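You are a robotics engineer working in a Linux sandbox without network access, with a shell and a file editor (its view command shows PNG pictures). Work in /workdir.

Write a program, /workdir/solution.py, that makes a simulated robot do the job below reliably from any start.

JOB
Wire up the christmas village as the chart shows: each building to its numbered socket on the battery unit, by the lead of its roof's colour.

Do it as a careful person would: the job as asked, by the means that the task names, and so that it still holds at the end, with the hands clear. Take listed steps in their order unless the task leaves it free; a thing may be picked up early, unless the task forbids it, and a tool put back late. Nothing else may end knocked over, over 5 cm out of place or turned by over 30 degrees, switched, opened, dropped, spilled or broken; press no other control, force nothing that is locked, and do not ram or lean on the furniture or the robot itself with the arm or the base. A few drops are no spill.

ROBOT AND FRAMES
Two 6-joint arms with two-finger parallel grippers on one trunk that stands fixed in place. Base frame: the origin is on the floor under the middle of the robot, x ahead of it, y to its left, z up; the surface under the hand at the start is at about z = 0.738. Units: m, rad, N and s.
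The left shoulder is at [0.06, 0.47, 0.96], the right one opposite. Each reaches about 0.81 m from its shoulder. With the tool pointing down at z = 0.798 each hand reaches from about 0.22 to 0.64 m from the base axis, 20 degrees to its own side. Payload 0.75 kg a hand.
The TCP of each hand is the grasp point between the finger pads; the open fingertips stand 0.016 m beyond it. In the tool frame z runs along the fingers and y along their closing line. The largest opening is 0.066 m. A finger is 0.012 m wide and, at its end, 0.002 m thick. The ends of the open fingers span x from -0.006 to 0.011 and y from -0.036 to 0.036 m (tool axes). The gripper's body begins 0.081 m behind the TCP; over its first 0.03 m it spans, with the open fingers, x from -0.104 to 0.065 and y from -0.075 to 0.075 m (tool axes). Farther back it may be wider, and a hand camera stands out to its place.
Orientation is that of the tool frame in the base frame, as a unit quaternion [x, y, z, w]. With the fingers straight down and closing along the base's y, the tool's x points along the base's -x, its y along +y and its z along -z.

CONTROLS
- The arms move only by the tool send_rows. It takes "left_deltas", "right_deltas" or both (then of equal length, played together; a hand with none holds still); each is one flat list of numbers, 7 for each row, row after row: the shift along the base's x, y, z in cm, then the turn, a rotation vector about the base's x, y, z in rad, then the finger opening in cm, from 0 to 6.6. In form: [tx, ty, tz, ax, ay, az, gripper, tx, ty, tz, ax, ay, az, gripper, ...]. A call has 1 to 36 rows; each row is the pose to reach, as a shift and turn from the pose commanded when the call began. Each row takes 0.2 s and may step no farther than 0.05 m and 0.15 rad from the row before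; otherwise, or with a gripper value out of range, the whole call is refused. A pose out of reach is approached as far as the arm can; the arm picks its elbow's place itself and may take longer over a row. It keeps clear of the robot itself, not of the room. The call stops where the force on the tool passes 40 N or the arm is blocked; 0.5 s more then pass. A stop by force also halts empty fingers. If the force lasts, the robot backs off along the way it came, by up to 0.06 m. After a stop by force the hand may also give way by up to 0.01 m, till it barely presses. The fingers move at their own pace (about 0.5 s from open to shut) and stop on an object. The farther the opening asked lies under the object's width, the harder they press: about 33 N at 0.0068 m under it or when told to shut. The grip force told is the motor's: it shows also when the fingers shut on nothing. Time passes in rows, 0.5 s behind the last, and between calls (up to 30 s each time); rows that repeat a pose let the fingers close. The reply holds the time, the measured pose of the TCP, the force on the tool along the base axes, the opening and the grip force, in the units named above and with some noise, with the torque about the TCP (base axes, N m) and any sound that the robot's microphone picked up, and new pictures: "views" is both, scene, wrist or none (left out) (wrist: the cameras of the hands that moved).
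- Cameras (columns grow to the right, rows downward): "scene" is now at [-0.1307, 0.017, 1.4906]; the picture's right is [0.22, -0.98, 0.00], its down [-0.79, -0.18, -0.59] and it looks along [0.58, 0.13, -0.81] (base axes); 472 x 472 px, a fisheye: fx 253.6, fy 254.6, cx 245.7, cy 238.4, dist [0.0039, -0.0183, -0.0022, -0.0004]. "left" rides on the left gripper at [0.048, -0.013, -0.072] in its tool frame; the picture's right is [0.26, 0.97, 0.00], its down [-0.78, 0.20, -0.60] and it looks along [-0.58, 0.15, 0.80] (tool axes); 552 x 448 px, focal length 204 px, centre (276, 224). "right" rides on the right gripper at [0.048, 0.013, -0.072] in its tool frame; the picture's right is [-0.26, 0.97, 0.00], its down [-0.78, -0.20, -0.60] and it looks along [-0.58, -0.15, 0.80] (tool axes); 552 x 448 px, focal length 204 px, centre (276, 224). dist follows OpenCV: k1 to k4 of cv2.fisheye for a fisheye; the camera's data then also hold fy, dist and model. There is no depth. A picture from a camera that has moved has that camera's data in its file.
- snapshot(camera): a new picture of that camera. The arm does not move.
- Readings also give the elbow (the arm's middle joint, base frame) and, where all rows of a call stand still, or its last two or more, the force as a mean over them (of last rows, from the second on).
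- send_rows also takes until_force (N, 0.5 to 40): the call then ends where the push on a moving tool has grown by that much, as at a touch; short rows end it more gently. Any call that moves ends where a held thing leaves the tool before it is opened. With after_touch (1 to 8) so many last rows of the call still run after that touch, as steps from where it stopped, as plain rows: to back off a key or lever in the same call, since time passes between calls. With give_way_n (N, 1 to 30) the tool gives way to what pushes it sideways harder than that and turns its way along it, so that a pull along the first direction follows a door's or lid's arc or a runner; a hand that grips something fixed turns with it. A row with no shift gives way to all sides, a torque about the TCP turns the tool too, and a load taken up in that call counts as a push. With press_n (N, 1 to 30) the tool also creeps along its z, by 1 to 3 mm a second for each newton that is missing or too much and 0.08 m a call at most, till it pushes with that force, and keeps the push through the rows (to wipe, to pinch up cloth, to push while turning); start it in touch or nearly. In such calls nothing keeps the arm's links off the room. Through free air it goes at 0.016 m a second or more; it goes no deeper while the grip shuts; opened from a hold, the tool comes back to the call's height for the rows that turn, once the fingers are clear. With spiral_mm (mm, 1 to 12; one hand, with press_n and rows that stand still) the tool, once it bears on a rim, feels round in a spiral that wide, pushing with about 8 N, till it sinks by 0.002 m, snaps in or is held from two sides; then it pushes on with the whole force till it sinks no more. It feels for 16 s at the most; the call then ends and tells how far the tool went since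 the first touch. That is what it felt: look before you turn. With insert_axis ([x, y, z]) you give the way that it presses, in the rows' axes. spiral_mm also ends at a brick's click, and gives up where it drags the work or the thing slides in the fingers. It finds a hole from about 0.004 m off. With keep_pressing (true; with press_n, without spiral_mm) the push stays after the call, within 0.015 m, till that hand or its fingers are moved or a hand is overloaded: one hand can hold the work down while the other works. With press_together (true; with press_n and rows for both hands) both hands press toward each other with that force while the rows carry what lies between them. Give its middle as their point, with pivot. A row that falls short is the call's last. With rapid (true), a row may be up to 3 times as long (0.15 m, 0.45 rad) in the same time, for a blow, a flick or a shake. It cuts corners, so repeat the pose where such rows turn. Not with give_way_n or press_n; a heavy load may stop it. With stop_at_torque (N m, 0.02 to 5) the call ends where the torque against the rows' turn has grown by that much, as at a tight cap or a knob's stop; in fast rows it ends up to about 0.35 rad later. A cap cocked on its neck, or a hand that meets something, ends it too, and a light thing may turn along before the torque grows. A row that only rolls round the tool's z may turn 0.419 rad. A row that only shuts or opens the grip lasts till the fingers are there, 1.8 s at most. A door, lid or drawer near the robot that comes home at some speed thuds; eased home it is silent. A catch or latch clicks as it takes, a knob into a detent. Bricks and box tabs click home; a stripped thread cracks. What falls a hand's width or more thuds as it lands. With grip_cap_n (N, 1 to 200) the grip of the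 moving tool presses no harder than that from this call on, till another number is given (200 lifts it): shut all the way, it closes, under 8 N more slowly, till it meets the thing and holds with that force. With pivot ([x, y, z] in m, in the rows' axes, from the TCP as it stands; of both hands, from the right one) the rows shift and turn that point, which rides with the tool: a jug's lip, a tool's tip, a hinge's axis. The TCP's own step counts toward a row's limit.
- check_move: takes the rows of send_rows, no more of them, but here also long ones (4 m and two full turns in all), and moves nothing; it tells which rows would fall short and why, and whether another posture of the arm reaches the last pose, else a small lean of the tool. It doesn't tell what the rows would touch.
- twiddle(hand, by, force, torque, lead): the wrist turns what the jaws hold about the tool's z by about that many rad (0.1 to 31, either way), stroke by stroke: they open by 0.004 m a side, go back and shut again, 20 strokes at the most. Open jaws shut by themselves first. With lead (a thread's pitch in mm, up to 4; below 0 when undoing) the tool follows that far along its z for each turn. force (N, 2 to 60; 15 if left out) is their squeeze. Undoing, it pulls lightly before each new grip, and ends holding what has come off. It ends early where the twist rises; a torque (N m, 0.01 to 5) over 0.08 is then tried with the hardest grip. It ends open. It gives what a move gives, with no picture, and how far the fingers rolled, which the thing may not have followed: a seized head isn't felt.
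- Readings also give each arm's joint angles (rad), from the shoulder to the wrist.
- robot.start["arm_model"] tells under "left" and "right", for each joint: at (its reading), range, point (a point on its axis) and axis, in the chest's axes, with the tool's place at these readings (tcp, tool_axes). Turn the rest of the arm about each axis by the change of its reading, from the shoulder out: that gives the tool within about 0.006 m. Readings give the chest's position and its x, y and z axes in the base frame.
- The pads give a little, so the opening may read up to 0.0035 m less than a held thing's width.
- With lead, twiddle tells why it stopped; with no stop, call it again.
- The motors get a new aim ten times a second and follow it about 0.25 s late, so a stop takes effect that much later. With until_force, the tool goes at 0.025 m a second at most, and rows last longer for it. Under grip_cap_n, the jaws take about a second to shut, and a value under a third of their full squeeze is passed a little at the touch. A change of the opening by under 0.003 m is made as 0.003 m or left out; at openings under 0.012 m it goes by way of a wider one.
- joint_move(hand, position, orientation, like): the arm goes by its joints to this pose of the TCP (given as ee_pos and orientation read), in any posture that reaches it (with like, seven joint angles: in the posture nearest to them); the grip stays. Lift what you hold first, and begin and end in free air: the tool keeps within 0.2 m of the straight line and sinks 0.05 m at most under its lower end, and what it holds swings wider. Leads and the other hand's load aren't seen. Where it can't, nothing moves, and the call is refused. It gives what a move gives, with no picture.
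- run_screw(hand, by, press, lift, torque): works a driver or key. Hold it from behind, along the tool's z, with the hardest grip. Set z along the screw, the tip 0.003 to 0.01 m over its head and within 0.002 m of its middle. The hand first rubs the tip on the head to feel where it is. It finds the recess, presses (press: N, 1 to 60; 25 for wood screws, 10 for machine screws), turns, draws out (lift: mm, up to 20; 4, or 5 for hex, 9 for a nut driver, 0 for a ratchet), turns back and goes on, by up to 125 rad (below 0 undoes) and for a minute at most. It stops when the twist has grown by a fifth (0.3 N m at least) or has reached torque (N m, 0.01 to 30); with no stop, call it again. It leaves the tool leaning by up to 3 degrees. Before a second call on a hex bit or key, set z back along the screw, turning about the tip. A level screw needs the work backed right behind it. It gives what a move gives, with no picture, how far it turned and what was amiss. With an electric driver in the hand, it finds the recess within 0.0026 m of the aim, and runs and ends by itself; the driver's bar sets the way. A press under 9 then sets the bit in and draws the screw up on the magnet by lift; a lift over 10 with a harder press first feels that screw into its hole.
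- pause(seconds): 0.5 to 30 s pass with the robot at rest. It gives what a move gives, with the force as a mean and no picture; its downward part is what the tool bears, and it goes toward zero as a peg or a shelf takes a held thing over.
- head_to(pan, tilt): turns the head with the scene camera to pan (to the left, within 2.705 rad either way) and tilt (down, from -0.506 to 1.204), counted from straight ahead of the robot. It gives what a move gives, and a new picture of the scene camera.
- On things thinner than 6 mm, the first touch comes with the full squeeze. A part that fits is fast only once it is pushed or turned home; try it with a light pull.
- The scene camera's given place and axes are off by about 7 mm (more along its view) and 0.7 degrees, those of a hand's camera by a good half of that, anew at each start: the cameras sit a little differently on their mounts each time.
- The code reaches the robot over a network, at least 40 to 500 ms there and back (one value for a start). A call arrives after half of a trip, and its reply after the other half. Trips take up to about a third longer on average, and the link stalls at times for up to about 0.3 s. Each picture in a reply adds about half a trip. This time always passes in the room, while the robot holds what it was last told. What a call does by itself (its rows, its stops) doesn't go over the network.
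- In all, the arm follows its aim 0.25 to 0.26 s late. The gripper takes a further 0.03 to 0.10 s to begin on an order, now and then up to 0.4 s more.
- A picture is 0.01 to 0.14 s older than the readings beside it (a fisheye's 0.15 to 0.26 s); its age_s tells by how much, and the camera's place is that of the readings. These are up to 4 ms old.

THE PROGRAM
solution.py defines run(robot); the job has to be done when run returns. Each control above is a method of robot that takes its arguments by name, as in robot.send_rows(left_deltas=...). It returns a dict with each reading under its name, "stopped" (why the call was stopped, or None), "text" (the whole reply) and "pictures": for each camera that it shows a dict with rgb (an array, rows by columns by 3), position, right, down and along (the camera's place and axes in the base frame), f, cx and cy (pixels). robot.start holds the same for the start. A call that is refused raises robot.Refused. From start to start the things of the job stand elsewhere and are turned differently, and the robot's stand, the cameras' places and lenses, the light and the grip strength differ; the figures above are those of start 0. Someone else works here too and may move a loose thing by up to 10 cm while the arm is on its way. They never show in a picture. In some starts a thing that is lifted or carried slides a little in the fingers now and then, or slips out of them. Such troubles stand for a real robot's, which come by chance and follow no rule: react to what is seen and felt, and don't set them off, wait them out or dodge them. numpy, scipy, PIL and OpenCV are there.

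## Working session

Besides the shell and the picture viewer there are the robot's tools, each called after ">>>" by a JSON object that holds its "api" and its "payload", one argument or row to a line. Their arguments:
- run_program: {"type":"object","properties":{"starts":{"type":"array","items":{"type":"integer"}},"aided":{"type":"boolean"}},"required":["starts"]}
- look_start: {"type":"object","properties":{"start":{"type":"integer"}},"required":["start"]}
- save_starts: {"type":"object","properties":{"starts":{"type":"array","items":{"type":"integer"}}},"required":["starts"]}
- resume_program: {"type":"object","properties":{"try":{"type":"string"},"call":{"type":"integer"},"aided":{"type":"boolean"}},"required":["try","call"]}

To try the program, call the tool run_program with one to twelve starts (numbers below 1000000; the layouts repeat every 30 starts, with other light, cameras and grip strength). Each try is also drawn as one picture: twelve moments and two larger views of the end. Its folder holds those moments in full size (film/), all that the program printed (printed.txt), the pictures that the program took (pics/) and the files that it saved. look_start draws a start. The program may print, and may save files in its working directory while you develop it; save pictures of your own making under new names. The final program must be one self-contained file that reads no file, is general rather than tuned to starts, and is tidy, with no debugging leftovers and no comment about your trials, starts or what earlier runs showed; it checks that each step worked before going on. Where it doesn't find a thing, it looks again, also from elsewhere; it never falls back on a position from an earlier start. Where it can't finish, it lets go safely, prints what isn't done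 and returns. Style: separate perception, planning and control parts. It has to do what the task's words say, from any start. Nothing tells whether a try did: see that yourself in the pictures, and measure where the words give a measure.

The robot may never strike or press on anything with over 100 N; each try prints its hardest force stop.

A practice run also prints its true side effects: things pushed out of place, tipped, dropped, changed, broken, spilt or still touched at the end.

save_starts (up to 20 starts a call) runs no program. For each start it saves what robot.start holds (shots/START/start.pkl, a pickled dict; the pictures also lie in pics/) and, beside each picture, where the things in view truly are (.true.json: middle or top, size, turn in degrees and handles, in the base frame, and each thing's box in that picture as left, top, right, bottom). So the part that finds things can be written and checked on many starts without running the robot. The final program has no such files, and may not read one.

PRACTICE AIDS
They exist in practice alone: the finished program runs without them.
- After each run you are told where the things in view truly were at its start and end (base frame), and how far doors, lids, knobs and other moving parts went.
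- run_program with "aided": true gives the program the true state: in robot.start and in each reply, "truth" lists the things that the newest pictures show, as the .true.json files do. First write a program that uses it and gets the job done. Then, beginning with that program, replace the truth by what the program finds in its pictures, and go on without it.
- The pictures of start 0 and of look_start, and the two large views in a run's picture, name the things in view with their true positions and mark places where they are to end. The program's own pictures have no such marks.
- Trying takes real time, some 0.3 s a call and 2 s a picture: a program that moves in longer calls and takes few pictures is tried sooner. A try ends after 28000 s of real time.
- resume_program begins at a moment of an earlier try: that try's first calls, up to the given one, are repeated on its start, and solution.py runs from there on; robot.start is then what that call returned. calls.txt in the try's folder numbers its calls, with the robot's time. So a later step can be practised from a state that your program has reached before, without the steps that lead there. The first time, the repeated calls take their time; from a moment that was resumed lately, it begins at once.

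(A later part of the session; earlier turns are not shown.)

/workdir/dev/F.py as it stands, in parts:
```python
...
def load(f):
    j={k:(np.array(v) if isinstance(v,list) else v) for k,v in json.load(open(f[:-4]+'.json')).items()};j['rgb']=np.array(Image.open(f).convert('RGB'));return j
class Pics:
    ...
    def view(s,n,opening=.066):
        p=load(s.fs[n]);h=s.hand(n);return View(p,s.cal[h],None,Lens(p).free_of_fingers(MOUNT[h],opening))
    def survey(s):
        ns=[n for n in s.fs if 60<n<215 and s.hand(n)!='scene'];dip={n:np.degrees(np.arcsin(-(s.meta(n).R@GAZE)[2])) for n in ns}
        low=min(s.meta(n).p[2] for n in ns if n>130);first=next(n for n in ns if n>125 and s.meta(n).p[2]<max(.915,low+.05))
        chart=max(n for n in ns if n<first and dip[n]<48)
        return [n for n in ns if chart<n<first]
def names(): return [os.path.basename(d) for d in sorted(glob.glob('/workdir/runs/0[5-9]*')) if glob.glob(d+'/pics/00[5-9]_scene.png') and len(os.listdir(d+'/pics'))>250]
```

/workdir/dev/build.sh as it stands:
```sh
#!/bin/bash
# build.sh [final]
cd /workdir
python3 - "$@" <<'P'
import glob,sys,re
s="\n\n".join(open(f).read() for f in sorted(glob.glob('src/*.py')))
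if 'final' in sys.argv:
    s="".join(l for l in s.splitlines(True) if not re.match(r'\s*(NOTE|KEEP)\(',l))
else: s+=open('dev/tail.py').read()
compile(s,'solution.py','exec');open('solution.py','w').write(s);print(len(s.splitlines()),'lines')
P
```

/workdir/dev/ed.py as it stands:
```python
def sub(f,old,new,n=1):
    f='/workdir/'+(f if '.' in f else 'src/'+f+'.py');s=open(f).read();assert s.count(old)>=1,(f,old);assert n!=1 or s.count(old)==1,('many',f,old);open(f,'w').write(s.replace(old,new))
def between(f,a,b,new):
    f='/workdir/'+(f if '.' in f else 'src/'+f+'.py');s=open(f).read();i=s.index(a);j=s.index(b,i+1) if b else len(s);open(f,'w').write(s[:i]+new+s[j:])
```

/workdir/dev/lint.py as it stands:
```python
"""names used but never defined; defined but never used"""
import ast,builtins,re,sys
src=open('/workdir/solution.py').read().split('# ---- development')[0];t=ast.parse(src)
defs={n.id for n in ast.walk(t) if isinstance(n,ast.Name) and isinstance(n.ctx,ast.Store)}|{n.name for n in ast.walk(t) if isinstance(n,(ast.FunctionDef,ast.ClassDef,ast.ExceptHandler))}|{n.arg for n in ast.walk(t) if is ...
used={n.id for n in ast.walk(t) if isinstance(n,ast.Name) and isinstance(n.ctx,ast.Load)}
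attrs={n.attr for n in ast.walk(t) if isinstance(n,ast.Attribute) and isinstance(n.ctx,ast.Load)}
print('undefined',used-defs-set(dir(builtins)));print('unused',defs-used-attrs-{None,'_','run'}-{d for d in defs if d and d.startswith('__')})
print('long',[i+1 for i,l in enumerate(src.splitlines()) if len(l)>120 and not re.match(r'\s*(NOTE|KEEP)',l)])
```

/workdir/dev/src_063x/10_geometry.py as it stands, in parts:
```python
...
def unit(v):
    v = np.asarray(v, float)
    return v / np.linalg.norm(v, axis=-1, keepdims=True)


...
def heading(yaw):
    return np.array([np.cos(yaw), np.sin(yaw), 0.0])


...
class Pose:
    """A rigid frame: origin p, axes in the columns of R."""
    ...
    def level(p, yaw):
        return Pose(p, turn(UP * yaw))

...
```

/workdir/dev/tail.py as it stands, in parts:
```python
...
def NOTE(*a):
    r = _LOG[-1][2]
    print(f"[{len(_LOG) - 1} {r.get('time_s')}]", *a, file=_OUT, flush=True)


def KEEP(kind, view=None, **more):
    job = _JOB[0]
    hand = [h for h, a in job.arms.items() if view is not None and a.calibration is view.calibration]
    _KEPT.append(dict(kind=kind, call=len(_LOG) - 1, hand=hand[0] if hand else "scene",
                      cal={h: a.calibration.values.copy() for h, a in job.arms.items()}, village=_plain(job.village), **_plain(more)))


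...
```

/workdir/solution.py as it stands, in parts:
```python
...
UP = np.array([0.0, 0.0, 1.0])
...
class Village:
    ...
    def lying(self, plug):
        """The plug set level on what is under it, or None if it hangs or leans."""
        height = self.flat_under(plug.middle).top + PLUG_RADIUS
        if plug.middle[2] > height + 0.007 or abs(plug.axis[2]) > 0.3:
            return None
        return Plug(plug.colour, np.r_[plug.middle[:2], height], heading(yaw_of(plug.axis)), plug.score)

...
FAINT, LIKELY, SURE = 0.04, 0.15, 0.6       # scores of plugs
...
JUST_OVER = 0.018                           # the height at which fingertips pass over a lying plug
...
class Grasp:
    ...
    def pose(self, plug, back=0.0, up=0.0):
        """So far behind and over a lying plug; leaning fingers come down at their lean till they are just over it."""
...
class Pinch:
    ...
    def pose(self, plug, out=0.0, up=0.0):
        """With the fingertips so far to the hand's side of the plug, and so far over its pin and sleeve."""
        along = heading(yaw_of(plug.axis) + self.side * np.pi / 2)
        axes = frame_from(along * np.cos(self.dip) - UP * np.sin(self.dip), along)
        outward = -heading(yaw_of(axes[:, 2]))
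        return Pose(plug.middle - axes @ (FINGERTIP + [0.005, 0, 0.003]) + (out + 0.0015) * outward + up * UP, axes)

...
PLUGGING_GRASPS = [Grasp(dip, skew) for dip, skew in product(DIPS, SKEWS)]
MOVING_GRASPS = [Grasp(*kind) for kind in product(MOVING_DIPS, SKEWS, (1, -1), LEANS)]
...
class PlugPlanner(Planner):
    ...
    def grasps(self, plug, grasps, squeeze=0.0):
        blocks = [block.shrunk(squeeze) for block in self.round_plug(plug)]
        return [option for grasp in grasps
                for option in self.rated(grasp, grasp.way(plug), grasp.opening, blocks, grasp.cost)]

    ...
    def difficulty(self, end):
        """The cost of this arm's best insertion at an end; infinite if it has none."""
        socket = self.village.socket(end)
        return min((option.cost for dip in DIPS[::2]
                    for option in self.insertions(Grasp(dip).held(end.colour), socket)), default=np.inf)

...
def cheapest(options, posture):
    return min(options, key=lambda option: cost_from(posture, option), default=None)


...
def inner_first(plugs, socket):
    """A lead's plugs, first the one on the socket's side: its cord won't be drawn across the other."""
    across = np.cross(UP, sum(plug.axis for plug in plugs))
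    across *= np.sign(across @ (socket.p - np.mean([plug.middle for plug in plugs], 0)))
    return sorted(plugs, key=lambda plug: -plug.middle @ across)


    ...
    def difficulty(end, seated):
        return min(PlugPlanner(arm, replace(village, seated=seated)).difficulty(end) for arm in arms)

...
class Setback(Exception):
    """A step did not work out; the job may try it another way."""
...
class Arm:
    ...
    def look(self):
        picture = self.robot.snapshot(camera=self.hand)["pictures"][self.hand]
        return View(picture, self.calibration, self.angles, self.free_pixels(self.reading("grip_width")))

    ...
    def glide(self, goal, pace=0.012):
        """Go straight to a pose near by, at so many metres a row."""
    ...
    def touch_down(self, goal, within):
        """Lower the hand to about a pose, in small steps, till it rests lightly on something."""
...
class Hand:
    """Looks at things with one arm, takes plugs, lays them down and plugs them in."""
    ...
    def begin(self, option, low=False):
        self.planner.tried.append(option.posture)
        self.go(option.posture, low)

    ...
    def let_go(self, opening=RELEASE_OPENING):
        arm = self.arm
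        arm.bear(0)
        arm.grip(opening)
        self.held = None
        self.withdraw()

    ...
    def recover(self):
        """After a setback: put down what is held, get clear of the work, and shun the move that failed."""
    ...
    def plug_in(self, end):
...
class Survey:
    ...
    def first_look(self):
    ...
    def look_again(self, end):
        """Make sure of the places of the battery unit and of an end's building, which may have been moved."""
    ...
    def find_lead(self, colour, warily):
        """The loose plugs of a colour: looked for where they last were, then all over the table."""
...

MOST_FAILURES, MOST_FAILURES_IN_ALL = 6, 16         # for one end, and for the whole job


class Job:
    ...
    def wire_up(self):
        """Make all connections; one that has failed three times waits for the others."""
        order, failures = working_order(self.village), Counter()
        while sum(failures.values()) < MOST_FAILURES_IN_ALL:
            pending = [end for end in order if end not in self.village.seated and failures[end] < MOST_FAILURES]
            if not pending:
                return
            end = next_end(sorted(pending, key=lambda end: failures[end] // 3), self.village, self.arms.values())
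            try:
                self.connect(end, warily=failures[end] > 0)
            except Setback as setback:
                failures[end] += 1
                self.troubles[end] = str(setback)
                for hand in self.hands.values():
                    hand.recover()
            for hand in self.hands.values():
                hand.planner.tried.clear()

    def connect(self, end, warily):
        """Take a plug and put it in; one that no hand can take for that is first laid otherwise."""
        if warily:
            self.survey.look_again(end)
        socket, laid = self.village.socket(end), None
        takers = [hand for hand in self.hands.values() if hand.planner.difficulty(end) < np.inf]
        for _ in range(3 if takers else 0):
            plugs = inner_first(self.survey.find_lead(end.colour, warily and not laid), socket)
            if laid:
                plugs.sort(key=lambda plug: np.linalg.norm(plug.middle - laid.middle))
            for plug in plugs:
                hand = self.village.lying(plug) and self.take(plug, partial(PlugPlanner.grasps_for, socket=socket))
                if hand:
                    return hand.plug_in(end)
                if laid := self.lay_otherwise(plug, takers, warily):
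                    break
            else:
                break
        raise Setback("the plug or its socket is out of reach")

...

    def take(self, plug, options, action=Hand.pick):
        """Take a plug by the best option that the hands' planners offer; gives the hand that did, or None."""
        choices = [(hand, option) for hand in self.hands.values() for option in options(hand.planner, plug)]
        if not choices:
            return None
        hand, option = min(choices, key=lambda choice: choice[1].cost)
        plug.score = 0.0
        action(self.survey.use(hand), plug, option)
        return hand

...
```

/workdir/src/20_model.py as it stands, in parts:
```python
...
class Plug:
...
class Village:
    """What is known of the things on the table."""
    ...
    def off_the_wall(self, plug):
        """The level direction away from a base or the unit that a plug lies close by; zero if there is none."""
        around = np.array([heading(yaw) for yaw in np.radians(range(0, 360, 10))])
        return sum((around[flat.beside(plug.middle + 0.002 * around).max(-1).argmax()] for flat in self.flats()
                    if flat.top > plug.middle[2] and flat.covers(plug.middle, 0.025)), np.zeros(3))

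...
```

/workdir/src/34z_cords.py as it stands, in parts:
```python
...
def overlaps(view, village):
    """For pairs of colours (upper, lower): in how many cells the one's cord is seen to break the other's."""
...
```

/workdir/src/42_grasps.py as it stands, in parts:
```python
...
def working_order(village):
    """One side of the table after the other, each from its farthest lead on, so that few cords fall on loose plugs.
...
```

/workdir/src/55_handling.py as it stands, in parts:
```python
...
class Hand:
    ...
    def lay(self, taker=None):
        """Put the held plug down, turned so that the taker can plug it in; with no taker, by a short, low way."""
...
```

```bash
cd /workdir/dev; ./build.sh && python lint.py; cat S.py | head -80; nproc; python - <<'P'
import pickle
L=pickle.load(open('lay.pkl','rb'));print(L[11])
P
ls ../runs | tail -70 | tr '\n' ' '
```

```text
2507 lines
undefined {'_tilt', 'KEEP', 'NOTE'}
unused set()
long [1025]
"""load src/*.py as one namespace"""
import glob,pickle,json,time,sys,os
for _f in sorted(glob.glob('/workdir/src/*.py')): exec(compile(open(_f).read(),_f,'exec'))
np.set_printoptions(linewidth=200,suppress=True,precision=2)
def show(ims,cols,name='a'):
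    ims=[np.clip(i if i.ndim==3 else np.dstack([i]*3),0,255).astype(np.uint8) for i in ims]
    H=max(i.shape[0] for i in ims)+2;W=max(i.shape[1] for i in ims)+2;M=np.zeros((-(-len(ims)//cols)*H,cols*W,3),np.uint8)
    for k,i in enumerate(ims): M[k//cols*H:k//cols*H+i.shape[0],k%cols*W:k%cols*W+i.shape[1]]=i
    cv2.imwrite(f'/workdir/dev/v/{name}.png',M[...,::-1])
def label(im,t,c=(0,255,255)):
    im=np.ascontiguousarray(np.clip(im,0,255).astype(np.uint8));cv2.putText(im,str(t),(3,13),0,.45,c,1,cv2.LINE_AA);return im
def revive(x):
    if isinstance(x,dict):
        d={k:revive(v) for k,v in x.items() if k!='__class__'}
        if '__class__' in x:
            o=object.__new__(globals()[x['__class__']]);o.__dict__.update(d);return o
        return d
    if isinstance(x,(list,tuple)): return type(x)(revive(v) for v in x)
    return x
class Run:
    def __init__(s,name):
        if not os.path.isdir(name): name=sorted(glob.glob(f'/workdir/runs/{name}'))[-1]
        s.name=name;s.log,s.kept=pickle.load(open(name+'/log.pkl','rb'));s.kept=[revive(k) for k in s.kept];s0=s.log[0][2]
        s.kin={h:Kinematics(h,s0['arm_model'][h],s0['chest position']) for h in SIDE}
        s.mount={h:s.rpose(s0,h).inverse()*camera_pose(s0['pictures'][h]) for h in SIDE}
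    def rpose(s,r,h): return Pose(r[h+'_ee_pos'],Rotation.from_quat(r[h+'_orientation']).as_matrix())
    def reply(s,i):
        while 'left_ee_pos' not in s.log[i][2]: i-=1
        return s.log[i][2]
    def cal(s,h,k=None):
        c=Calibration(s.kin[h]);c.values=(k or s.kept[-1])['cal'][h].copy();return c
    def view(s,k,cal=None):
        h=k['hand'];i=k['call']
        while h not in (s.log[i][2].get('pictures') or {}): i-=1
        p=s.log[i][2]['pictures'][h]
        if h=='scene': return View(p)
        r=s.reply(i);c=cal[h] if cal else s.cal(h,k)
        return View(p,c,np.array(r[h+'_joint angles'])[JOINTS],Lens(p).free_of_fingers(s.mount[h]*c.mount,r[h+'_grip_width']))
    def of(s,*kinds): return [k for k in s.kept if k['kind'] in kinds]
    def truth(s,i0=0,i1=None):
        T={}
        for n,k,r in s.log[i0:i1]:
            for t in r.get('truth') or []:
                if 'plug' in t['name']:
                    L=T.setdefault(t['name'],[]);L[:]=[u for u in L if np.linalg.norm(np.subtract(u['centre'],t['centre']))>.008][-1:]+[t]
                else: T[t['name']]=t
        return T
def db(*kinds):
    L=pickle.load(open('/workdir/dev/lay.pkl','rb'))
    for e in pickle.load(open('/workdir/dev/db.pkl','rb')):
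        if e['kind'] in kinds: yield dict(e,view=View(e['pic'],free=e['free']),lay=L[e['s']])
if os.path.exists('/workdir/dev/v/a.png'): os.remove('/workdir/dev/v/a.png')

def plot(series,size=(300,260),title='',xr=None,yr=None,line=True):
    W,H=size;im=np.full((H,W,3),255,np.uint8);cols=[(200,0,0),(0,140,0),(0,0,220),(200,120,0),(150,0,150),(0,150,150),(90,90,90)]
    X=np.concatenate([np.asarray(s[0],float) for s in series]);Y=np.concatenate([np.asarray(s[1],float) for s in series])
    xr=xr or (X.min(),X.max()+1e-9);yr=yr or (Y.min(),Y.max()+1e-9)
    px=lambda x,y:(int(30+(x-xr[0])/(xr[1]-xr[0])*(W-40)),int(H-20-(y-yr[0])/(yr[1]-yr[0])*(H-40)))
    cv2.line(im,px(xr[0],0),px(xr[1],0),(200,200,200));cv2.line(im,px(0,yr[0]),px(0,yr[1]),(200,200,200))
    for k,(x,y) in enumerate(series):
        P=[px(a,b) for a,b in zip(x,y)]
        for p in P: cv2.circle(im,p,2,cols[k%7],-1)
        if line: cv2.polylines(im,[np.array(P)],False,cols[k%7],1,cv2.LINE_AA)
    for t,p in ((title,(60,12)),(f'{yr[1]:.3g}',(0,24)),(f'{yr[0]:.3g}',(0,H-24)),(f'{xr[0]:.3g}',(25,H-5)),(f'{xr[1]:.3g}',(W-40,H-5))): cv2.putText(im,t,p,0,.4,(0,0,0),1,cv2.LINE_AA)
    return im
def views(kinds,pat='*'):
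    for f in sorted(glob.glob(f'/workdir/dev/set/{pat}.pkl')):
        for e in pickle.load(open(f,'rb')):
            if e['kind'] in kinds:
                c=Calibration(e['kin']);c.values=e['cal'][e['hand']];c.white=e['white']
                e['view']=View(e['pic'],c,e['angles'],Lens(e['pic']).free_of_fingers(e['mount']*c.mount,e['grip']));e['id']=f"{e['run'][1:3]}/{e['run'][9:]} {e['call']}";yield e
2
{'run': '014_start11', 'plugs': {'red': [(array([0.286, 0.191, 0.748]), np.float64(4.625122517784973)), (array([0.323, 0.187, 0.748]), np.float64(4.625122517784973))], 'blue': [(array([0.389, 0.245, 0.748]), np.float64(4.520402762665314)), (array([0.426, 0.238, 0.748]), np.float64(4.520402762665314))], 'yellow': [(array([0.504, 0.245, 0.748]), np.float64(4.590215932745087)), (array([0.54 , 0.241, 0.748]), np.float64(4.590215932745087))], 'green': [(array([ 0.248, -0.033,  0.748]), np.float64(1.8500490071139892)), (array([ 0.284, -0.023,  0.748]), np.float64(1.8500490071139892))], 'orange': [(array([ 0.247, -0.098,  0.748]), np.float64(1.3264502315156905)), (array([ 0.284, -0.107,  0.749]), np.float64(1.2915436464758039))], 'purple': [(array([ 0.423, -0.139,  0.748]), np.float64(1.413716694115407)), (array([ 0.46 , -0.144,  0.748]), np.float64(1.413716694115407))]}, 'holes': {'green': (array([ 0.52136297, -0.04235276,  0.76      ]), np.float64(0.2617993877991494)), 'orange': (array([ 0.51649247, -0.18074262,  0.76      ]), np.float64(-0.15707963267948966)), 'yellow': (array([0.54429815, 0.10787477, 0.76      ]), np.float64(-0.12217304763960307)), 'purple': (array([ 0.51618817, -0.31332312,  0.76      ]), np.float64(-0.24434609527920614)), 'blue': (array([0.58110766, 0.21985952, 0.76      ]), -0.13962634015954636), 'red': (array([0.57969483, 0.34560404, 0.76      ]), 0.2792526803190927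)}, 'unit': (array([0.42096107, 0.05144331, 0.778     ]), np.float64(-0.13962634015954636)), 'table': 0.742, 'chart': {'name': 'wiring chart', 'centre': [0.783, -0.021, 0.877], 'size': [0.42, 0.19, 0.269], 'yaw': -99.0, 'tilt': 0, 'foot_top_z': [0.742, 1.012]}}
050_start180 050_start182 050_start183 050_start185 050_start186 050_start188 050_start190 050_start194 050_start198 050_start200 050_start205 050_start209 051_start194 052_start105 052_start194 053_start105 054_start105 055_start103 055_start105 055_start154 055_start194 056_start103 056_start105 056_start107 056_start81 057_start214 057_start217 057_start221 057_start222 057_start223 057_start224 057_start225 057_start226 057_start229 057_start232 057_start237 057_start240 058_start224 058_start254 059_start254 060_start254 061_start221 061_start229 061_start284 061_start314 062_start211 062_start212 062_start213 062_start215 062_start216 062_start218 062_start219 062_start220 062_start227 062_start228 062_start230 062_start344 063_start230 064_start231 064_start233 064_start234 064_start235 064_start236 064_start238 064_start239 064_start251 064_start255 064_start259 064_start260 064_start374 
```

```bash
cd /workdir/dev; cat > t3.py <<'P'
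from F import *
L=pickle.load(open('lay.pkl','rb'))
N=sorted([n for n in names() if n[:3] in('050','057','062','064')],key=lambda n:int(n.split('start')[1])%30)
for name in N[int(sys.argv[1])::2]:
    s=int(name.split('start')[1])%30;l=L[s]
    try:
        P=Pics(name);ns=P.survey()
    except Exception as e: print(name,'fail',e);continue
    d=(P.unit.p-l['unit'][0])*[1,1,0]
    v=Village(table=.74,unit=P.unit,buildings={c:Pose.level(p+d,y) for c,(p,y) in l['holes'].items()},chart='blue green red purple yellow orange'.split())
    v.loose=[Plug(c,p+d,heading(y),1.) for c in l['plugs'] for p,y in l['plugs'][c]]
    old=[e.colour[0] for e in working_order(v)[::2]]
    t=time.time()
    for n in ns[:-1]: v.overlaps+=overlaps(P.view(n),v)
    new=[e.colour[0] for e in working_order(v)[::2]]
    print(s,name[:3],len(ns),round(time.time()-t),{a[0]+b[0]:int(c) for (a,b),c in v.overlaps.items()},''.join(old),''.join(new) if new!=old else '',flush=True)
P
(python t3.py 0 > /tmp/o0.txt & python t3.py 1 > /tmp/o1.txt; wait); cat /tmp/o0.txt /tmp/o1.txt | sort -n
```

```text
0 057 6 2 {'rb': 4, 'br': 21, 'pr': 6, 'og': 21} pogybr 
1 062 5 2 {'yo': 14, 'op': 1, 'po': 27} pogybr 
2 062 5 2 {} pogybr 
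3 062 7 3 {'rb': 16, 'br': 28, 'yo': 17, 'oy': 8} pgoyb 
4 057 7 3 {'op': 8, 'po': 15} pogybr 
5 062 5 2 {'ry': 3, 'oy': 2, 'bo': 3, 'rb': 6, 'bp': 3} ogy 
6 062 5 2 {'ry': 11, 'rb': 2, 'yr': 7, 'br': 14, 'pr': 10} pogybr 
7 057 8 4 {'oy': 3, 'yo': 339, 'bp': 12, 'yg': 1, 'pr': 5, 'og': 3} pogybr 
8 062 6 2 {'yo': 18, 'yb': 12, 'yp': 5, 'by': 4} pogybr 
9 062 6 3 {'ro': 3, 'rb': 22, 'br': 16, 'bo': 6, 'op': 14, 'po': 32} pogybr 
10 062 4 1 {'oy': 13, 'yo': 7, 'pr': 2, 'rp': 1, 'og': 13, 'go': 17} pogybr 
11 057 6 2 {'og': 9} pgoybr pogybr
11 064 8 3 {'bp': 1, 'og': 11, 'or': 4} pgoybr pogybr
12 057 5 1 {'rb': 38, 'ro': 1} pogybr pogyrb
14 057 9 4 {'yb': 29, 'by': 3, 'rp': 1, 'op': 37, 'po': 26, 'ro': 2, 'pr': 1} pogybr 
14 064 7 3 {'yb': 22, 'op': 7, 'yp': 8} pogybr 
15 064 5 2 {'rb': 9, 'bp': 2, 'pr': 2, 'pb': 1, 'og': 46, 'go': 3} pgoybr pogyrbTraceback (most recent call last):
  File "/workdir/dev/t3.py", line 5, in <module>
    s=int(name.split('start')[1])%30;l=L[s]
                                       ~^^^
KeyError: 13
Traceback (most recent call last):
  File "/workdir/dev/t3.py", line 5, in <module>
    s=int(name.split('start')[1])%30;l=L[s]
                                       ~^^^
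KeyError: 17
```

```bash
cd /workdir/dev; sed -i "s/^N=sorted(\[n for n in names() if /N=sorted([n for n in names() if int(n.split('start')[1])%30 in L and int(n.split('start')[1])%30>15 and /" t3.py
(python t3.py 0 > /tmp/o0.txt & python t3.py 1 > /tmp/o1.txt; wait); cat /tmp/o0.txt /tmp/o1.txt | sort -n
```

```text
16 057 5 2 {'oy': 1, 'yo': 40, 'rb': 1, 'rp': 1, 'bp': 16, 'og': 18} pogybr 
23 064 5 2 {'or': 8, 'po': 25} pogybr 
26 064 7 3 {'gp': 9, 'pg': 13} pgoybr 
```

```bash
cd /workdir; cat src/30_cameras* src/35_sockets*; python - <<'P'
import pickle
L=pickle.load(open('dev/lay.pkl','rb'));print(sorted(L))
P
```

```text
# ----------------------------------------------------------------------------
# Perception: pictures and calibration
# ----------------------------------------------------------------------------

def tone(ratio):
    """Colours, given in shares of white, on a scale on which light and shade count for little."""
    level = np.log(ratio + 0.07)
    return level - 0.55 * level.mean(-1, keepdims=True)


def chroma(ratio):
    """Colours as complex numbers: the angle is the hue, the size the vividness."""
    ratio = np.asarray(ratio)
    return ratio @ np.exp(2j * np.pi / 3 * np.arange(3)) / (ratio.max(-1) + 0.07)


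def hue(ratio):
    return np.angle(chroma(ratio))


def tint(ratio):
    """Colours on a scale on which hue counts most, and gloss hardly at all."""
    wheel = chroma(ratio)
    wheel = 2 * wheel / np.maximum(abs(wheel), 0.3)
    return np.stack([wheel.real, wheel.imag, 0.6 * np.log(ratio.max(-1) + 0.07)], -1).astype(np.float32)


def colour_name(ratio):
    """The lead colour that is nearest in hue to a colour, given in shares of white."""
    return min(COLOURS, key=lambda name: abs(wrap(hue(ratio) - hue(COLOURS[name]))))


def coloured(ratio, name):
    """Which of these colours, given in shares of white, are of a lead's colour."""
    return ((abs(wrap(hue(ratio) - hue(COLOURS[name]))) < np.radians(25 if name in ("green", "purple") else 12))
            & (np.ptp(ratio, axis=-1) > 0.5 * np.ptp(COLOURS[name])))


class Calibration:
    """How far an arm's joints and its camera's mount are off from what is read."""
    SPREAD = np.array([0.03, 0.015, 0.015, 0.06, 0.06, 0.06] + [0.004] * 3 + [0.007] * 3)

    def __init__(self, kinematics):
        self.kinematics = kinematics
        self.values = np.zeros(12)
        self.white = np.full(3, 200.0)

    @property
    def offsets(self):
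        return self.values[:6]

    @property
    def mount(self):
        return Pose(self.values[6:9], turn(self.values[9:]))

    def true(self, angles, read):
        """Where a frame on the hand is that is read so at these joint readings."""
        forward = self.kinematics.forward
        return forward(angles + self.offsets) * forward(angles).inverse() * read


class Lens:
    def __init__(self, picture):
        self.size = np.array(picture["rgb"].shape[1::-1])
        self.focal = np.array([picture["f"], picture.get("fy", picture["f"])])
        self.centre = np.array([picture["cx"], picture["cy"]]) - 0.5
        self.fisheye = picture["dist"] if picture.get("model") == "fisheye" else None

    def pixels(self, local):
        if self.fisheye is None:
            return self.centre + self.focal * local[..., :2] / np.maximum(local[..., 2:], 1e-3)
        off = np.maximum(np.linalg.norm(local[..., :2], axis=-1, keepdims=True), 1e-9)
        angle = np.arctan2(off, local[..., 2:])
        bent = angle * np.polyval([*self.fisheye[::-1], 1], angle**2)
        return self.centre + self.focal * local[..., :2] * bent / off

    def free_of_fingers(self, mount, opening, margin=0.002):
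        """A mask of the pixels that the fingers leave free."""
        mask = np.ones(self.size[::-1], np.uint8)
        for side in (1, -1):
            sections = finger_sections(opening, side) + margin * np.array([1, -1, 1, -side, side])
            for k in range(len(sections) - 1):
                local = mount.to_local(outline_points(sections[k:k + 2], 0.01))
                pixels = self.pixels(local[local[:, 2] > 0.003])
                cv2.fillConvexPoly(mask, cv2.convexHull(pixels.astype(np.int32)), 0)
        return mask


def camera_pose(picture):
    axes = np.column_stack([picture["right"], picture["down"], picture["along"]])
    return Pose(picture["position"], Rotation.from_matrix(axes).as_matrix())


class View:
    """A picture and where it was taken from; a hand's view follows that hand's calibration."""

    def __init__(self, picture, calibration=None, angles=None, free=None):
        self.picture, self.rgb = picture, picture["rgb"].astype(np.float32)
        self.lens = Lens(picture)
        self.read = camera_pose(picture)
        self.calibration, self.angles = calibration, angles
        self.free = np.ones(self.rgb.shape[:2], np.uint8) if free is None else free

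    @property
    def camera(self):
        if self.calibration is None:
            return self.read
        return self.calibration.true(self.angles, self.read) * self.calibration.mount

    @property
    def white(self):
        return self.calibration.white

    @cached_property
    def tint(self):
        return tint(self.rgb / self.white)

    @cached_property
    def vividness(self):
        return abs(chroma(self.rgb / self.white)).astype(np.float32)

    def shows(self, points):
        columns, rows = np.moveaxis(np.clip(self.pixels(points) + 1.5, 0, self.lens.size + 1).astype(int), -1, 0)
        return np.pad(self.free, 1)[rows, columns] > 0

    def pixels(self, points):
        return self.lens.pixels(self.camera.to_local(points))


def sample(image, pixels, border=cv2.BORDER_REPLICATE):
    """The image's values at a two-dimensional array of pixels."""
    return cv2.remap(image, np.clip(pixels, -9, 9999).astype(np.float32), None, cv2.INTER_LINEAR, borderMode=border)


class Patch:
    """A view laid flat onto a plane: rows run along the plane's x, columns along its y."""

    def __init__(self, view, plane, half_x, half_y, cell):
        self.plane, self.cell = plane, cell
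        self.middle = np.round(np.array([half_x, half_y]) / cell).astype(int)
        self.points = self.place(np.moveaxis(np.indices(2 * self.middle + 1), 0, -1))
        pixels = view.pixels(self.points)
        self.rgb = sample(view.rgb, pixels)
        self.seen = sample(view.free, pixels, cv2.BORDER_CONSTANT) > 0

    def place(self, cells):
        return self.plane.p + (np.asarray(cells) - self.middle) * self.cell @ self.plane.R[:, :2].T

    def stencil(self, radius, yaw=0.0):
        """The x and y of a square of cells about its middle, in axes turned by yaw."""
        n = int(np.ceil(radius / self.cell))
        x, y = np.mgrid[-n:n + 1, -n:n + 1] * self.cell
        return x * np.cos(yaw) + y * np.sin(yaw), y * np.cos(yaw) - x * np.sin(yaw)


def likeness(image, pattern):
    """The normalised correlation of a pattern with an image, at each of the image's cells."""
    padded = np.pad(image, [(n // 2, n // 2) for n in pattern.shape], mode="edge")
    return cv2.matchTemplate(padded.astype(np.float32), pattern.astype(np.float32), cv2.TM_CCOEFF_NORMED)


def mean_over(image, shape):
    """The image's mean over a shape that is laid on each cell."""
    return cv2.filter2D(image.astype(np.float32), -1, (shape / shape.sum()).astype(np.float32),
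                        borderType=cv2.BORDER_REPLICATE)


def peaks(score, least, apart):
    """The cells of the local maxima, best first."""
    highest = cv2.dilate(score, np.ones((2 * apart + 1,) * 2, np.uint8))
    cells = np.argwhere((score >= highest) & (score > least))
    return cells[np.argsort(-score[tuple(cells.T)])]


@dataclass
class Sighting:
    """Where a view shows some named marks that lie at one height over the table."""
    view: View
    names: list
    height: float
    places: np.ndarray

    def __post_init__(self):
        self.pixels = self.view.pixels(self.places)


def adjust(sightings, table):
    """Fit calibrations, table height and marks to all sightings; the calibrations are updated.

    Returns the table's height and the marks' places by name.
    """
    calibrations = list(dict.fromkeys(s.view.calibration for s in sightings))
    marks = {name: np.r_[place[:2], s.height] for s in sightings for name, place in zip(s.names, s.places)}
    rows = [[list(marks).index(name) for name in s.names] for s in sightings]
    first, count = np.array(list(marks.values())), 12 * len(calibrations)

    def apply(x):
        for calibration, values in zip(calibrations, x[:count].reshape(-1, 12)):
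            calibration.values = values * Calibration.SPREAD
        return first + np.c_[x[count + 1:].reshape(-1, 2) * 0.01, np.full(len(first), table + x[count] * 0.01)]

    def misfits(x):
        places = apply(x)
        return [(s.view.pixels(places[row]) - s.pixels).ravel() for s, row in zip(sightings, rows)]

    start = np.concatenate([c.values / Calibration.SPREAD for c in calibrations] + [np.zeros(1 + 2 * len(first))])
    best = least_squares(lambda x: np.concatenate(misfits(x) + [x[:count + 1]]), start,
                         loss="soft_l1", f_scale=1.0, xtol=1e-5, ftol=1e-5).x
    return table + best[count] * 0.01, dict(zip(marks, apply(best)))
# ----------------------------------------------------------------------------
# Perception: a socket from close by
# ----------------------------------------------------------------------------

NOTABLE_SHIFT = 0.008


def sight_hole(view, place, within, least=0.7):
    """The middle of the empty socket within this distance of a place, or None; cords may hide part of it."""
    patch = Patch(view, Pose(place), within + 0.009, within + 0.009, 0.0003)
    ratio = patch.rgb / view.white
    cords = (np.ptp(ratio, axis=-1) > 0.17) & (abs(chroma(ratio)) > 0.38)
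    bare, grey = patch.seen & ~cv2.dilate(cords.astype(np.uint8), np.ones((5, 5))).astype(bool), ratio.mean(-1)
    radius = np.hypot(*patch.stencil(0.0075))
    disc, hole = radius < 0.0075, radius < HOLE_RADIUS
    shown, hole_shown = mean_over(bare, disc) + 1e-3, mean_over(bare, hole) + 1e-3
    mean, square = mean_over(grey * bare, disc) / shown, mean_over(grey**2 * bare, disc) / shown
    share = np.minimum(hole_shown * hole.sum() / (shown * disc.sum()), 0.5)
    darker = mean - mean_over(grey * bare, hole) / hole_shown
    score = darker * np.sqrt(share / (1 - share) / (abs(square - mean**2) + 0.002))
    score *= (hole_shown > 0.45) & (shown > 0.45) & (np.linalg.norm(patch.points - place, axis=-1) < within)
    return patch.points.reshape(-1, 3)[score.argmax()] if score.max() > least else None


def shows_empty(view, hole):
    return sight_hole(view, hole, 0.004, 0.85) is not None


def plug_stands_in(view, hole, colour):
    spine = hole + np.outer(np.linspace(0.008, 0.028, 11), UP)
    return coloured(sample(view.rgb, view.pixels(spine[None])) / view.white, colour).mean() > 0.6


def standing_plug(views, hole, colour):
    """A plug that stands in a socket, as it leans, from several views."""
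    def scoring(middles, axes, gap):
        return np.mean([outline_scores(view, view.camera, OUTLINE_STANDING, middles, axes, gap) for view in views], 0)

    axes = unit([[x, y, -1] for x, y in product((-0.15, 0, 0.15), repeat=2)])
    return max((fit_plug(scoring, Plug(colour, hole - 0.018 * axis, axis), 0.005 * np.eye(3), 0.12 * np.eye(3)[:2],
                         np.linspace(0.002, 0.0008, 6)) for axis in axes), key=lambda plug: plug.score)


def follow_socket(view, village, end):
    """Update the village if the view shows that a socket has been moved; tells how far it has."""
    was = village.socket(end)
    if end.at_unit:
        found = locate_unit(view, village.face, village.unit, 0.06, 0.3)
        if found and np.linalg.norm((found * village.unit.inverse() * was).p - was.p) > NOTABLE_SHIFT:
            village.unit = found
    else:
        found = sight_hole(view, was.p, 0.045, 0.85)
        if found is not None and np.linalg.norm(found - was.p) > NOTABLE_SHIFT:
            village.buildings[end.colour] = Pose(found, was.R)
    return np.linalg.norm(village.socket(end).p - was.p)


def crossing(rays, height):
    """The place where lines of sight (eye, place seen) meet, given its height roughly."""
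    rows, values = [0.08 * UP[None]], [[0.08 * height]]
    for eye, seen in rays:
        along = unit(seen - eye)
        rows.append((np.eye(3) - np.outer(along, along)) * 0.1 / np.linalg.norm(seen - eye))
        values.append(rows[-1] @ eye)
    return np.linalg.lstsq(np.vstack(rows), np.concatenate(values), rcond=None)[0]
[0, 1, 2, 3, 4, 5, 6, 7, 8, 9, 10, 11, 12, 14, 15, 16, 23, 26]
```

```bash
cd /workdir; for d in runs/061_* runs/050_* runs/060*; do echo $d $(tail -1 $d/notes.txt) $(stat -c %y $d/notes.txt | cut -c12-19); done; sed -n 1025p solution.py; cat dev/story.py
```

```text
runs/061_start221 [673 None] real 1643 cpu 64 01:30:55
runs/061_start229 [693 None] real 1833 cpu 67 01:34:05
runs/061_start284 [837 None] real 2135 cpu 90 01:39:07
runs/061_start314 [780 None] real 1773 cpu 86 01:33:04
runs/050_start180
runs/050_start182
runs/050_start183
runs/050_start185
runs/050_start186
runs/050_start188
runs/050_start190
runs/050_start194
runs/050_start198
runs/050_start200
runs/050_start205
runs/050_start209
runs/060_start254 [267 None] real 492 cpu 22 01:01:40
    around = (x > -0.021) & (abs(y) < 0.014) & (abs(y) > np.interp(x, (0.013, 0.014, 0.024, 0.025), (0.004, 0.003, 0.003, -1)))
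"""story.py RUNGLOB: picks, lays, setbacks of the leads that had a setback or lay"""
import glob,re,sys,numpy as np
for f in sorted(glob.glob(f'/workdir/runs/{sys.argv[1]}*/notes.txt')):
    out=[];cur=None
    for l in open(f):
        n=l[1:].split()[0] if l[0]=='[' else ''
        m=re.search(r"(PICK|LAY) (\w)\w+ Plug\(colour='(\w+)', middle=array\(\[(.*?)\]\), axis=array\(\[(.*?)\]\)",l)
        if m:
            cur=m.group(3);p=np.array(m.group(4).split(','),float);a=np.array(m.group(5).split(','),float)
            out.append((cur,f"{n}{m.group(1)[0]}{m.group(2)}({p[0]*100:.0f},{p[1]*100:.0f},{np.degrees(np.arctan2(a[1],a[0])):.0f})"))
        elif 'SETBACK' in l: cur=l.split('SETBACK ')[1].split()[0];out.append((cur,'SNAG' if 'come along' in l else 'X:'+' '.join(l.split()[-3:])))
        elif 'SHOVEL' in l: out.append((cur,'sh'))
        elif 'INSERT' in l: out.append((cur,n+'IN'))
        elif ' UNIT ' in l: out.append((cur,'U'+l.split('UNIT ')[1].strip().replace('.0','').replace(' ','')))
    for c in dict.fromkeys(k for k,o in out if o[:2] in('SN','X:')): print(f.split('/')[-2],c,*[o for k,o in out if k==c])tail: cannot open 'runs/050_start180/notes.txt' for reading: No such file or directory
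stat: cannot statx 'runs/050_start180/notes.txt': No such file or directory
tail: cannot open 'runs/050_start182/notes.txt' for reading: No such file or directory
stat: cannot statx 'runs/050_start182/notes.txt': No such file or directory
tail: cannot open 'runs/050_start183/notes.txt' for reading: No such file or directory
stat: cannot statx 'runs/050_start183/notes.txt': No such file or directory
tail: cannot open 'runs/050_start185/notes.txt' for reading: No such file or directory
stat: cannot statx 'runs/050_start185/notes.txt': No such file or directory
tail: cannot open 'runs/050_start186/notes.txt' for reading: No such file or directory
stat: cannot statx 'runs/050_start186/notes.txt': No such file or directory
tail: cannot open 'runs/050_start188/notes.txt' for reading: No such file or directory
stat: cannot statx 'runs/050_start188/notes.txt': No such file or directory
tail: cannot open 'runs/050_start190/notes.txt' for reading: No such file or directory
stat: cannot statx 'runs/050_start190/notes.txt': No such file or directory
tail: cannot open 'runs/050_start194/notes.txt' for reading: No such file or directory
stat: cannot statx 'runs/050_start194/notes.txt': No such file or directory
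tail: cannot open 'runs/050_start198/notes.txt' for reading: No such file or directory
stat: cannot statx 'runs/050_start198/notes.txt': No such file or directory
tail: cannot open 'runs/050_start200/notes.txt' for reading: No such file or directory
stat: cannot statx 'runs/050_start200/notes.txt': No such file or directory
tail: cannot open 'runs/050_start205/notes.txt' for reading: No such file or directory
stat: cannot statx 'runs/050_start205/notes.txt': No such file or directory
tail: cannot open 'runs/050_start209/notes.txt' for reading: No such file or directory
stat: cannot statx 'runs/050_start209/notes.txt': No such file or directory
```

```bash
cd /workdir/dev; python - <<'P'
from ed import *
sub('34z_cords','''    around = (x > -0.021) & (abs(y) < 0.014) & (abs(y) > np.interp(x, (0.013, 0.014, 0.024, 0.025), (0.004, 0.003, 0.003, -1)))
''','''    around = (x > -0.021) & (abs(y) < 0.014) & ((abs(y) > np.where(x < 0.0135, 0.004, 0.003)) | (x > 0.0245))
''')
sub('60_job','self.connect(end, warily=failures[end] > 0)','self.connect(end, failures[end])')
between('60_job','    def connect(self','    def take(self','''    def connect(self, end, failures):
        """Take a plug and put it in; one that no hand can take for that is first laid otherwise."""
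        if failures:
            self.survey.look_again(end)
        socket, laid = self.village.socket(end), None
        takers = [hand for hand in self.hands.values() if hand.planner.difficulty(end) < np.inf]
        for _ in range(3 if takers else 0):
            plugs = inner_first(self.survey.find_lead(end.colour, warily=failures and not laid), socket)
            if laid:
                plugs.sort(key=lambda plug: np.linalg.norm(plug.middle - laid.middle))
            for plug in plugs:
                hand = self.village.lying(plug) and self.take(plug, partial(PlugPlanner.grasps_for, socket=socket))
                if hand:
                    return hand.plug_in(end)
                if laid := self.lay_otherwise(plug, takers, failures):
                    break
            else:
                break
        raise Setback("the plug or its socket is out of reach")

    def lay_otherwise(self, plug, takers, failures):
        """Move a plug, after failures also from against a wall; gives it about as it lies then, or None."""
        def drawn_out():
            return self.village.lying(plug) and self.take(plug, PlugPlanner.pinches, Hand.draw_out)

        if failures in PINCH_FIRST and self.village.off_the_wall(plug).any() and drawn_out():
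            return plug
        hand = self.take(plug, partial(PlugPlanner.grasps, grasps=MOVING_GRASPS))
        if not hand and failures:
            if drawn_out():
                return plug
            hand = self.take(plug, PlugPlanner.wall_grasps)
        return hand and hand.lay(hand if hand in takers else takers[0])

''')
sub('60_job','''# for one end, and for the whole job
''','''# for one end, and for the whole job
PINCH_FIRST = (2, 4)                                # after so many failures, a plug by a wall is first drawn off it
''')
P
cat > h_pinch.txt <<'P'


def _run(robot):
    job = Job(robot); job.survey.first_look(); v = job.village
    done = 0
    for colour in [e.colour for e in working_order(v)[::2]]:
        if done >= 4 or len(_LOG) > 520: break
        try:
            plug = job.survey.find_lead(colour, False)[0]
            others = sorted([p for p in v.loose if p.colour != colour and p.score > SURE], key=lambda p: np.linalg.norm(p.middle - plug.middle))
            hand = job.take(plug, partial(PlugPlanner.grasps, grasps=PLUGGING_GRASPS))
            if not hand: continue
            for other in others[:4]:
                target = Plug(colour, other.middle - 0.056 * other.axis + 0.002 * np.cross(UP, other.axis), other.axis, 1.0)
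                option = cheapest(hand.planner.grasps(target, [hand.grasp]), hand.arm.posture)
                if option: break
            if not option:
                hand.lay(hand); continue
            hand.begin(option); hand.arm.glide(option.move.pose(target, 0, JUST_OVER)); hand.arm.touch_down(option.move.pose(target), 0.005)
            v.loose.insert(0, target); hand.let_go(); done += 1
            NOTE("EXPERIMENT", colour, other.colour)
            for attempt in range(3):
                try:
                    where = v.plugs(colour)[0].middle
                    plug = min(job.survey.find_lead(colour, False), key=lambda p: np.linalg.norm(p.middle - where))
                    hand = job.take(plug, partial(PlugPlanner.grasps, grasps=PLUGGING_GRASPS + MOVING_GRASPS))
                    if hand:
                        KEEP("result", hand.arm.look(), held=hand.held, pose=hand.arm.pose)
                        hand.lay(hand)
                    break
                except Setback as s:
                    NOTE("SETBACK", colour, s)
                    for h in job.hands.values(): h.recover()
        except Setback as s:
            NOTE("SETBACK", colour, s)
            for h in job.hands.values(): h.recover()
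P
./build.sh; python lint.py; cat h_pinch.txt >> ../solution.py; cat kv.py
```

```text
2513 lines
undefined {'_tilt', 'KEEP', 'NOTE'}
unused set()
long []
"""kv.py RUN call [call...] [RUN call...] [-z]: pictures (upright for insertion views); -z crops the middle"""
from S import *
ims=[];z='-z' in sys.argv
for a in sys.argv[1:]:
    if a=='-z': continue
    if '_' in a: log=pickle.load(open(f'/workdir/runs/{a}/log.pkl','rb'))[0];name=a.split('start')[1];continue
    c=int(a)
    while not log[c][2].get('pictures'): c-=1
    n,p=list(log[c][2]['pictures'].items())[0];im=p['rgb']
    if n=='scene': im=cv2.resize(im[120:330,105:365],(552,448),interpolation=cv2.INTER_CUBIC)
    else:
        if z: im=im[30:300,110:442]
        if p['down'][2]>.5: im=im[::-1,::-1]
    ims.append(label(im,f'{name} {c}'))
show(ims,4 if z else 2 if len(ims) in (2,4) else 3)
```

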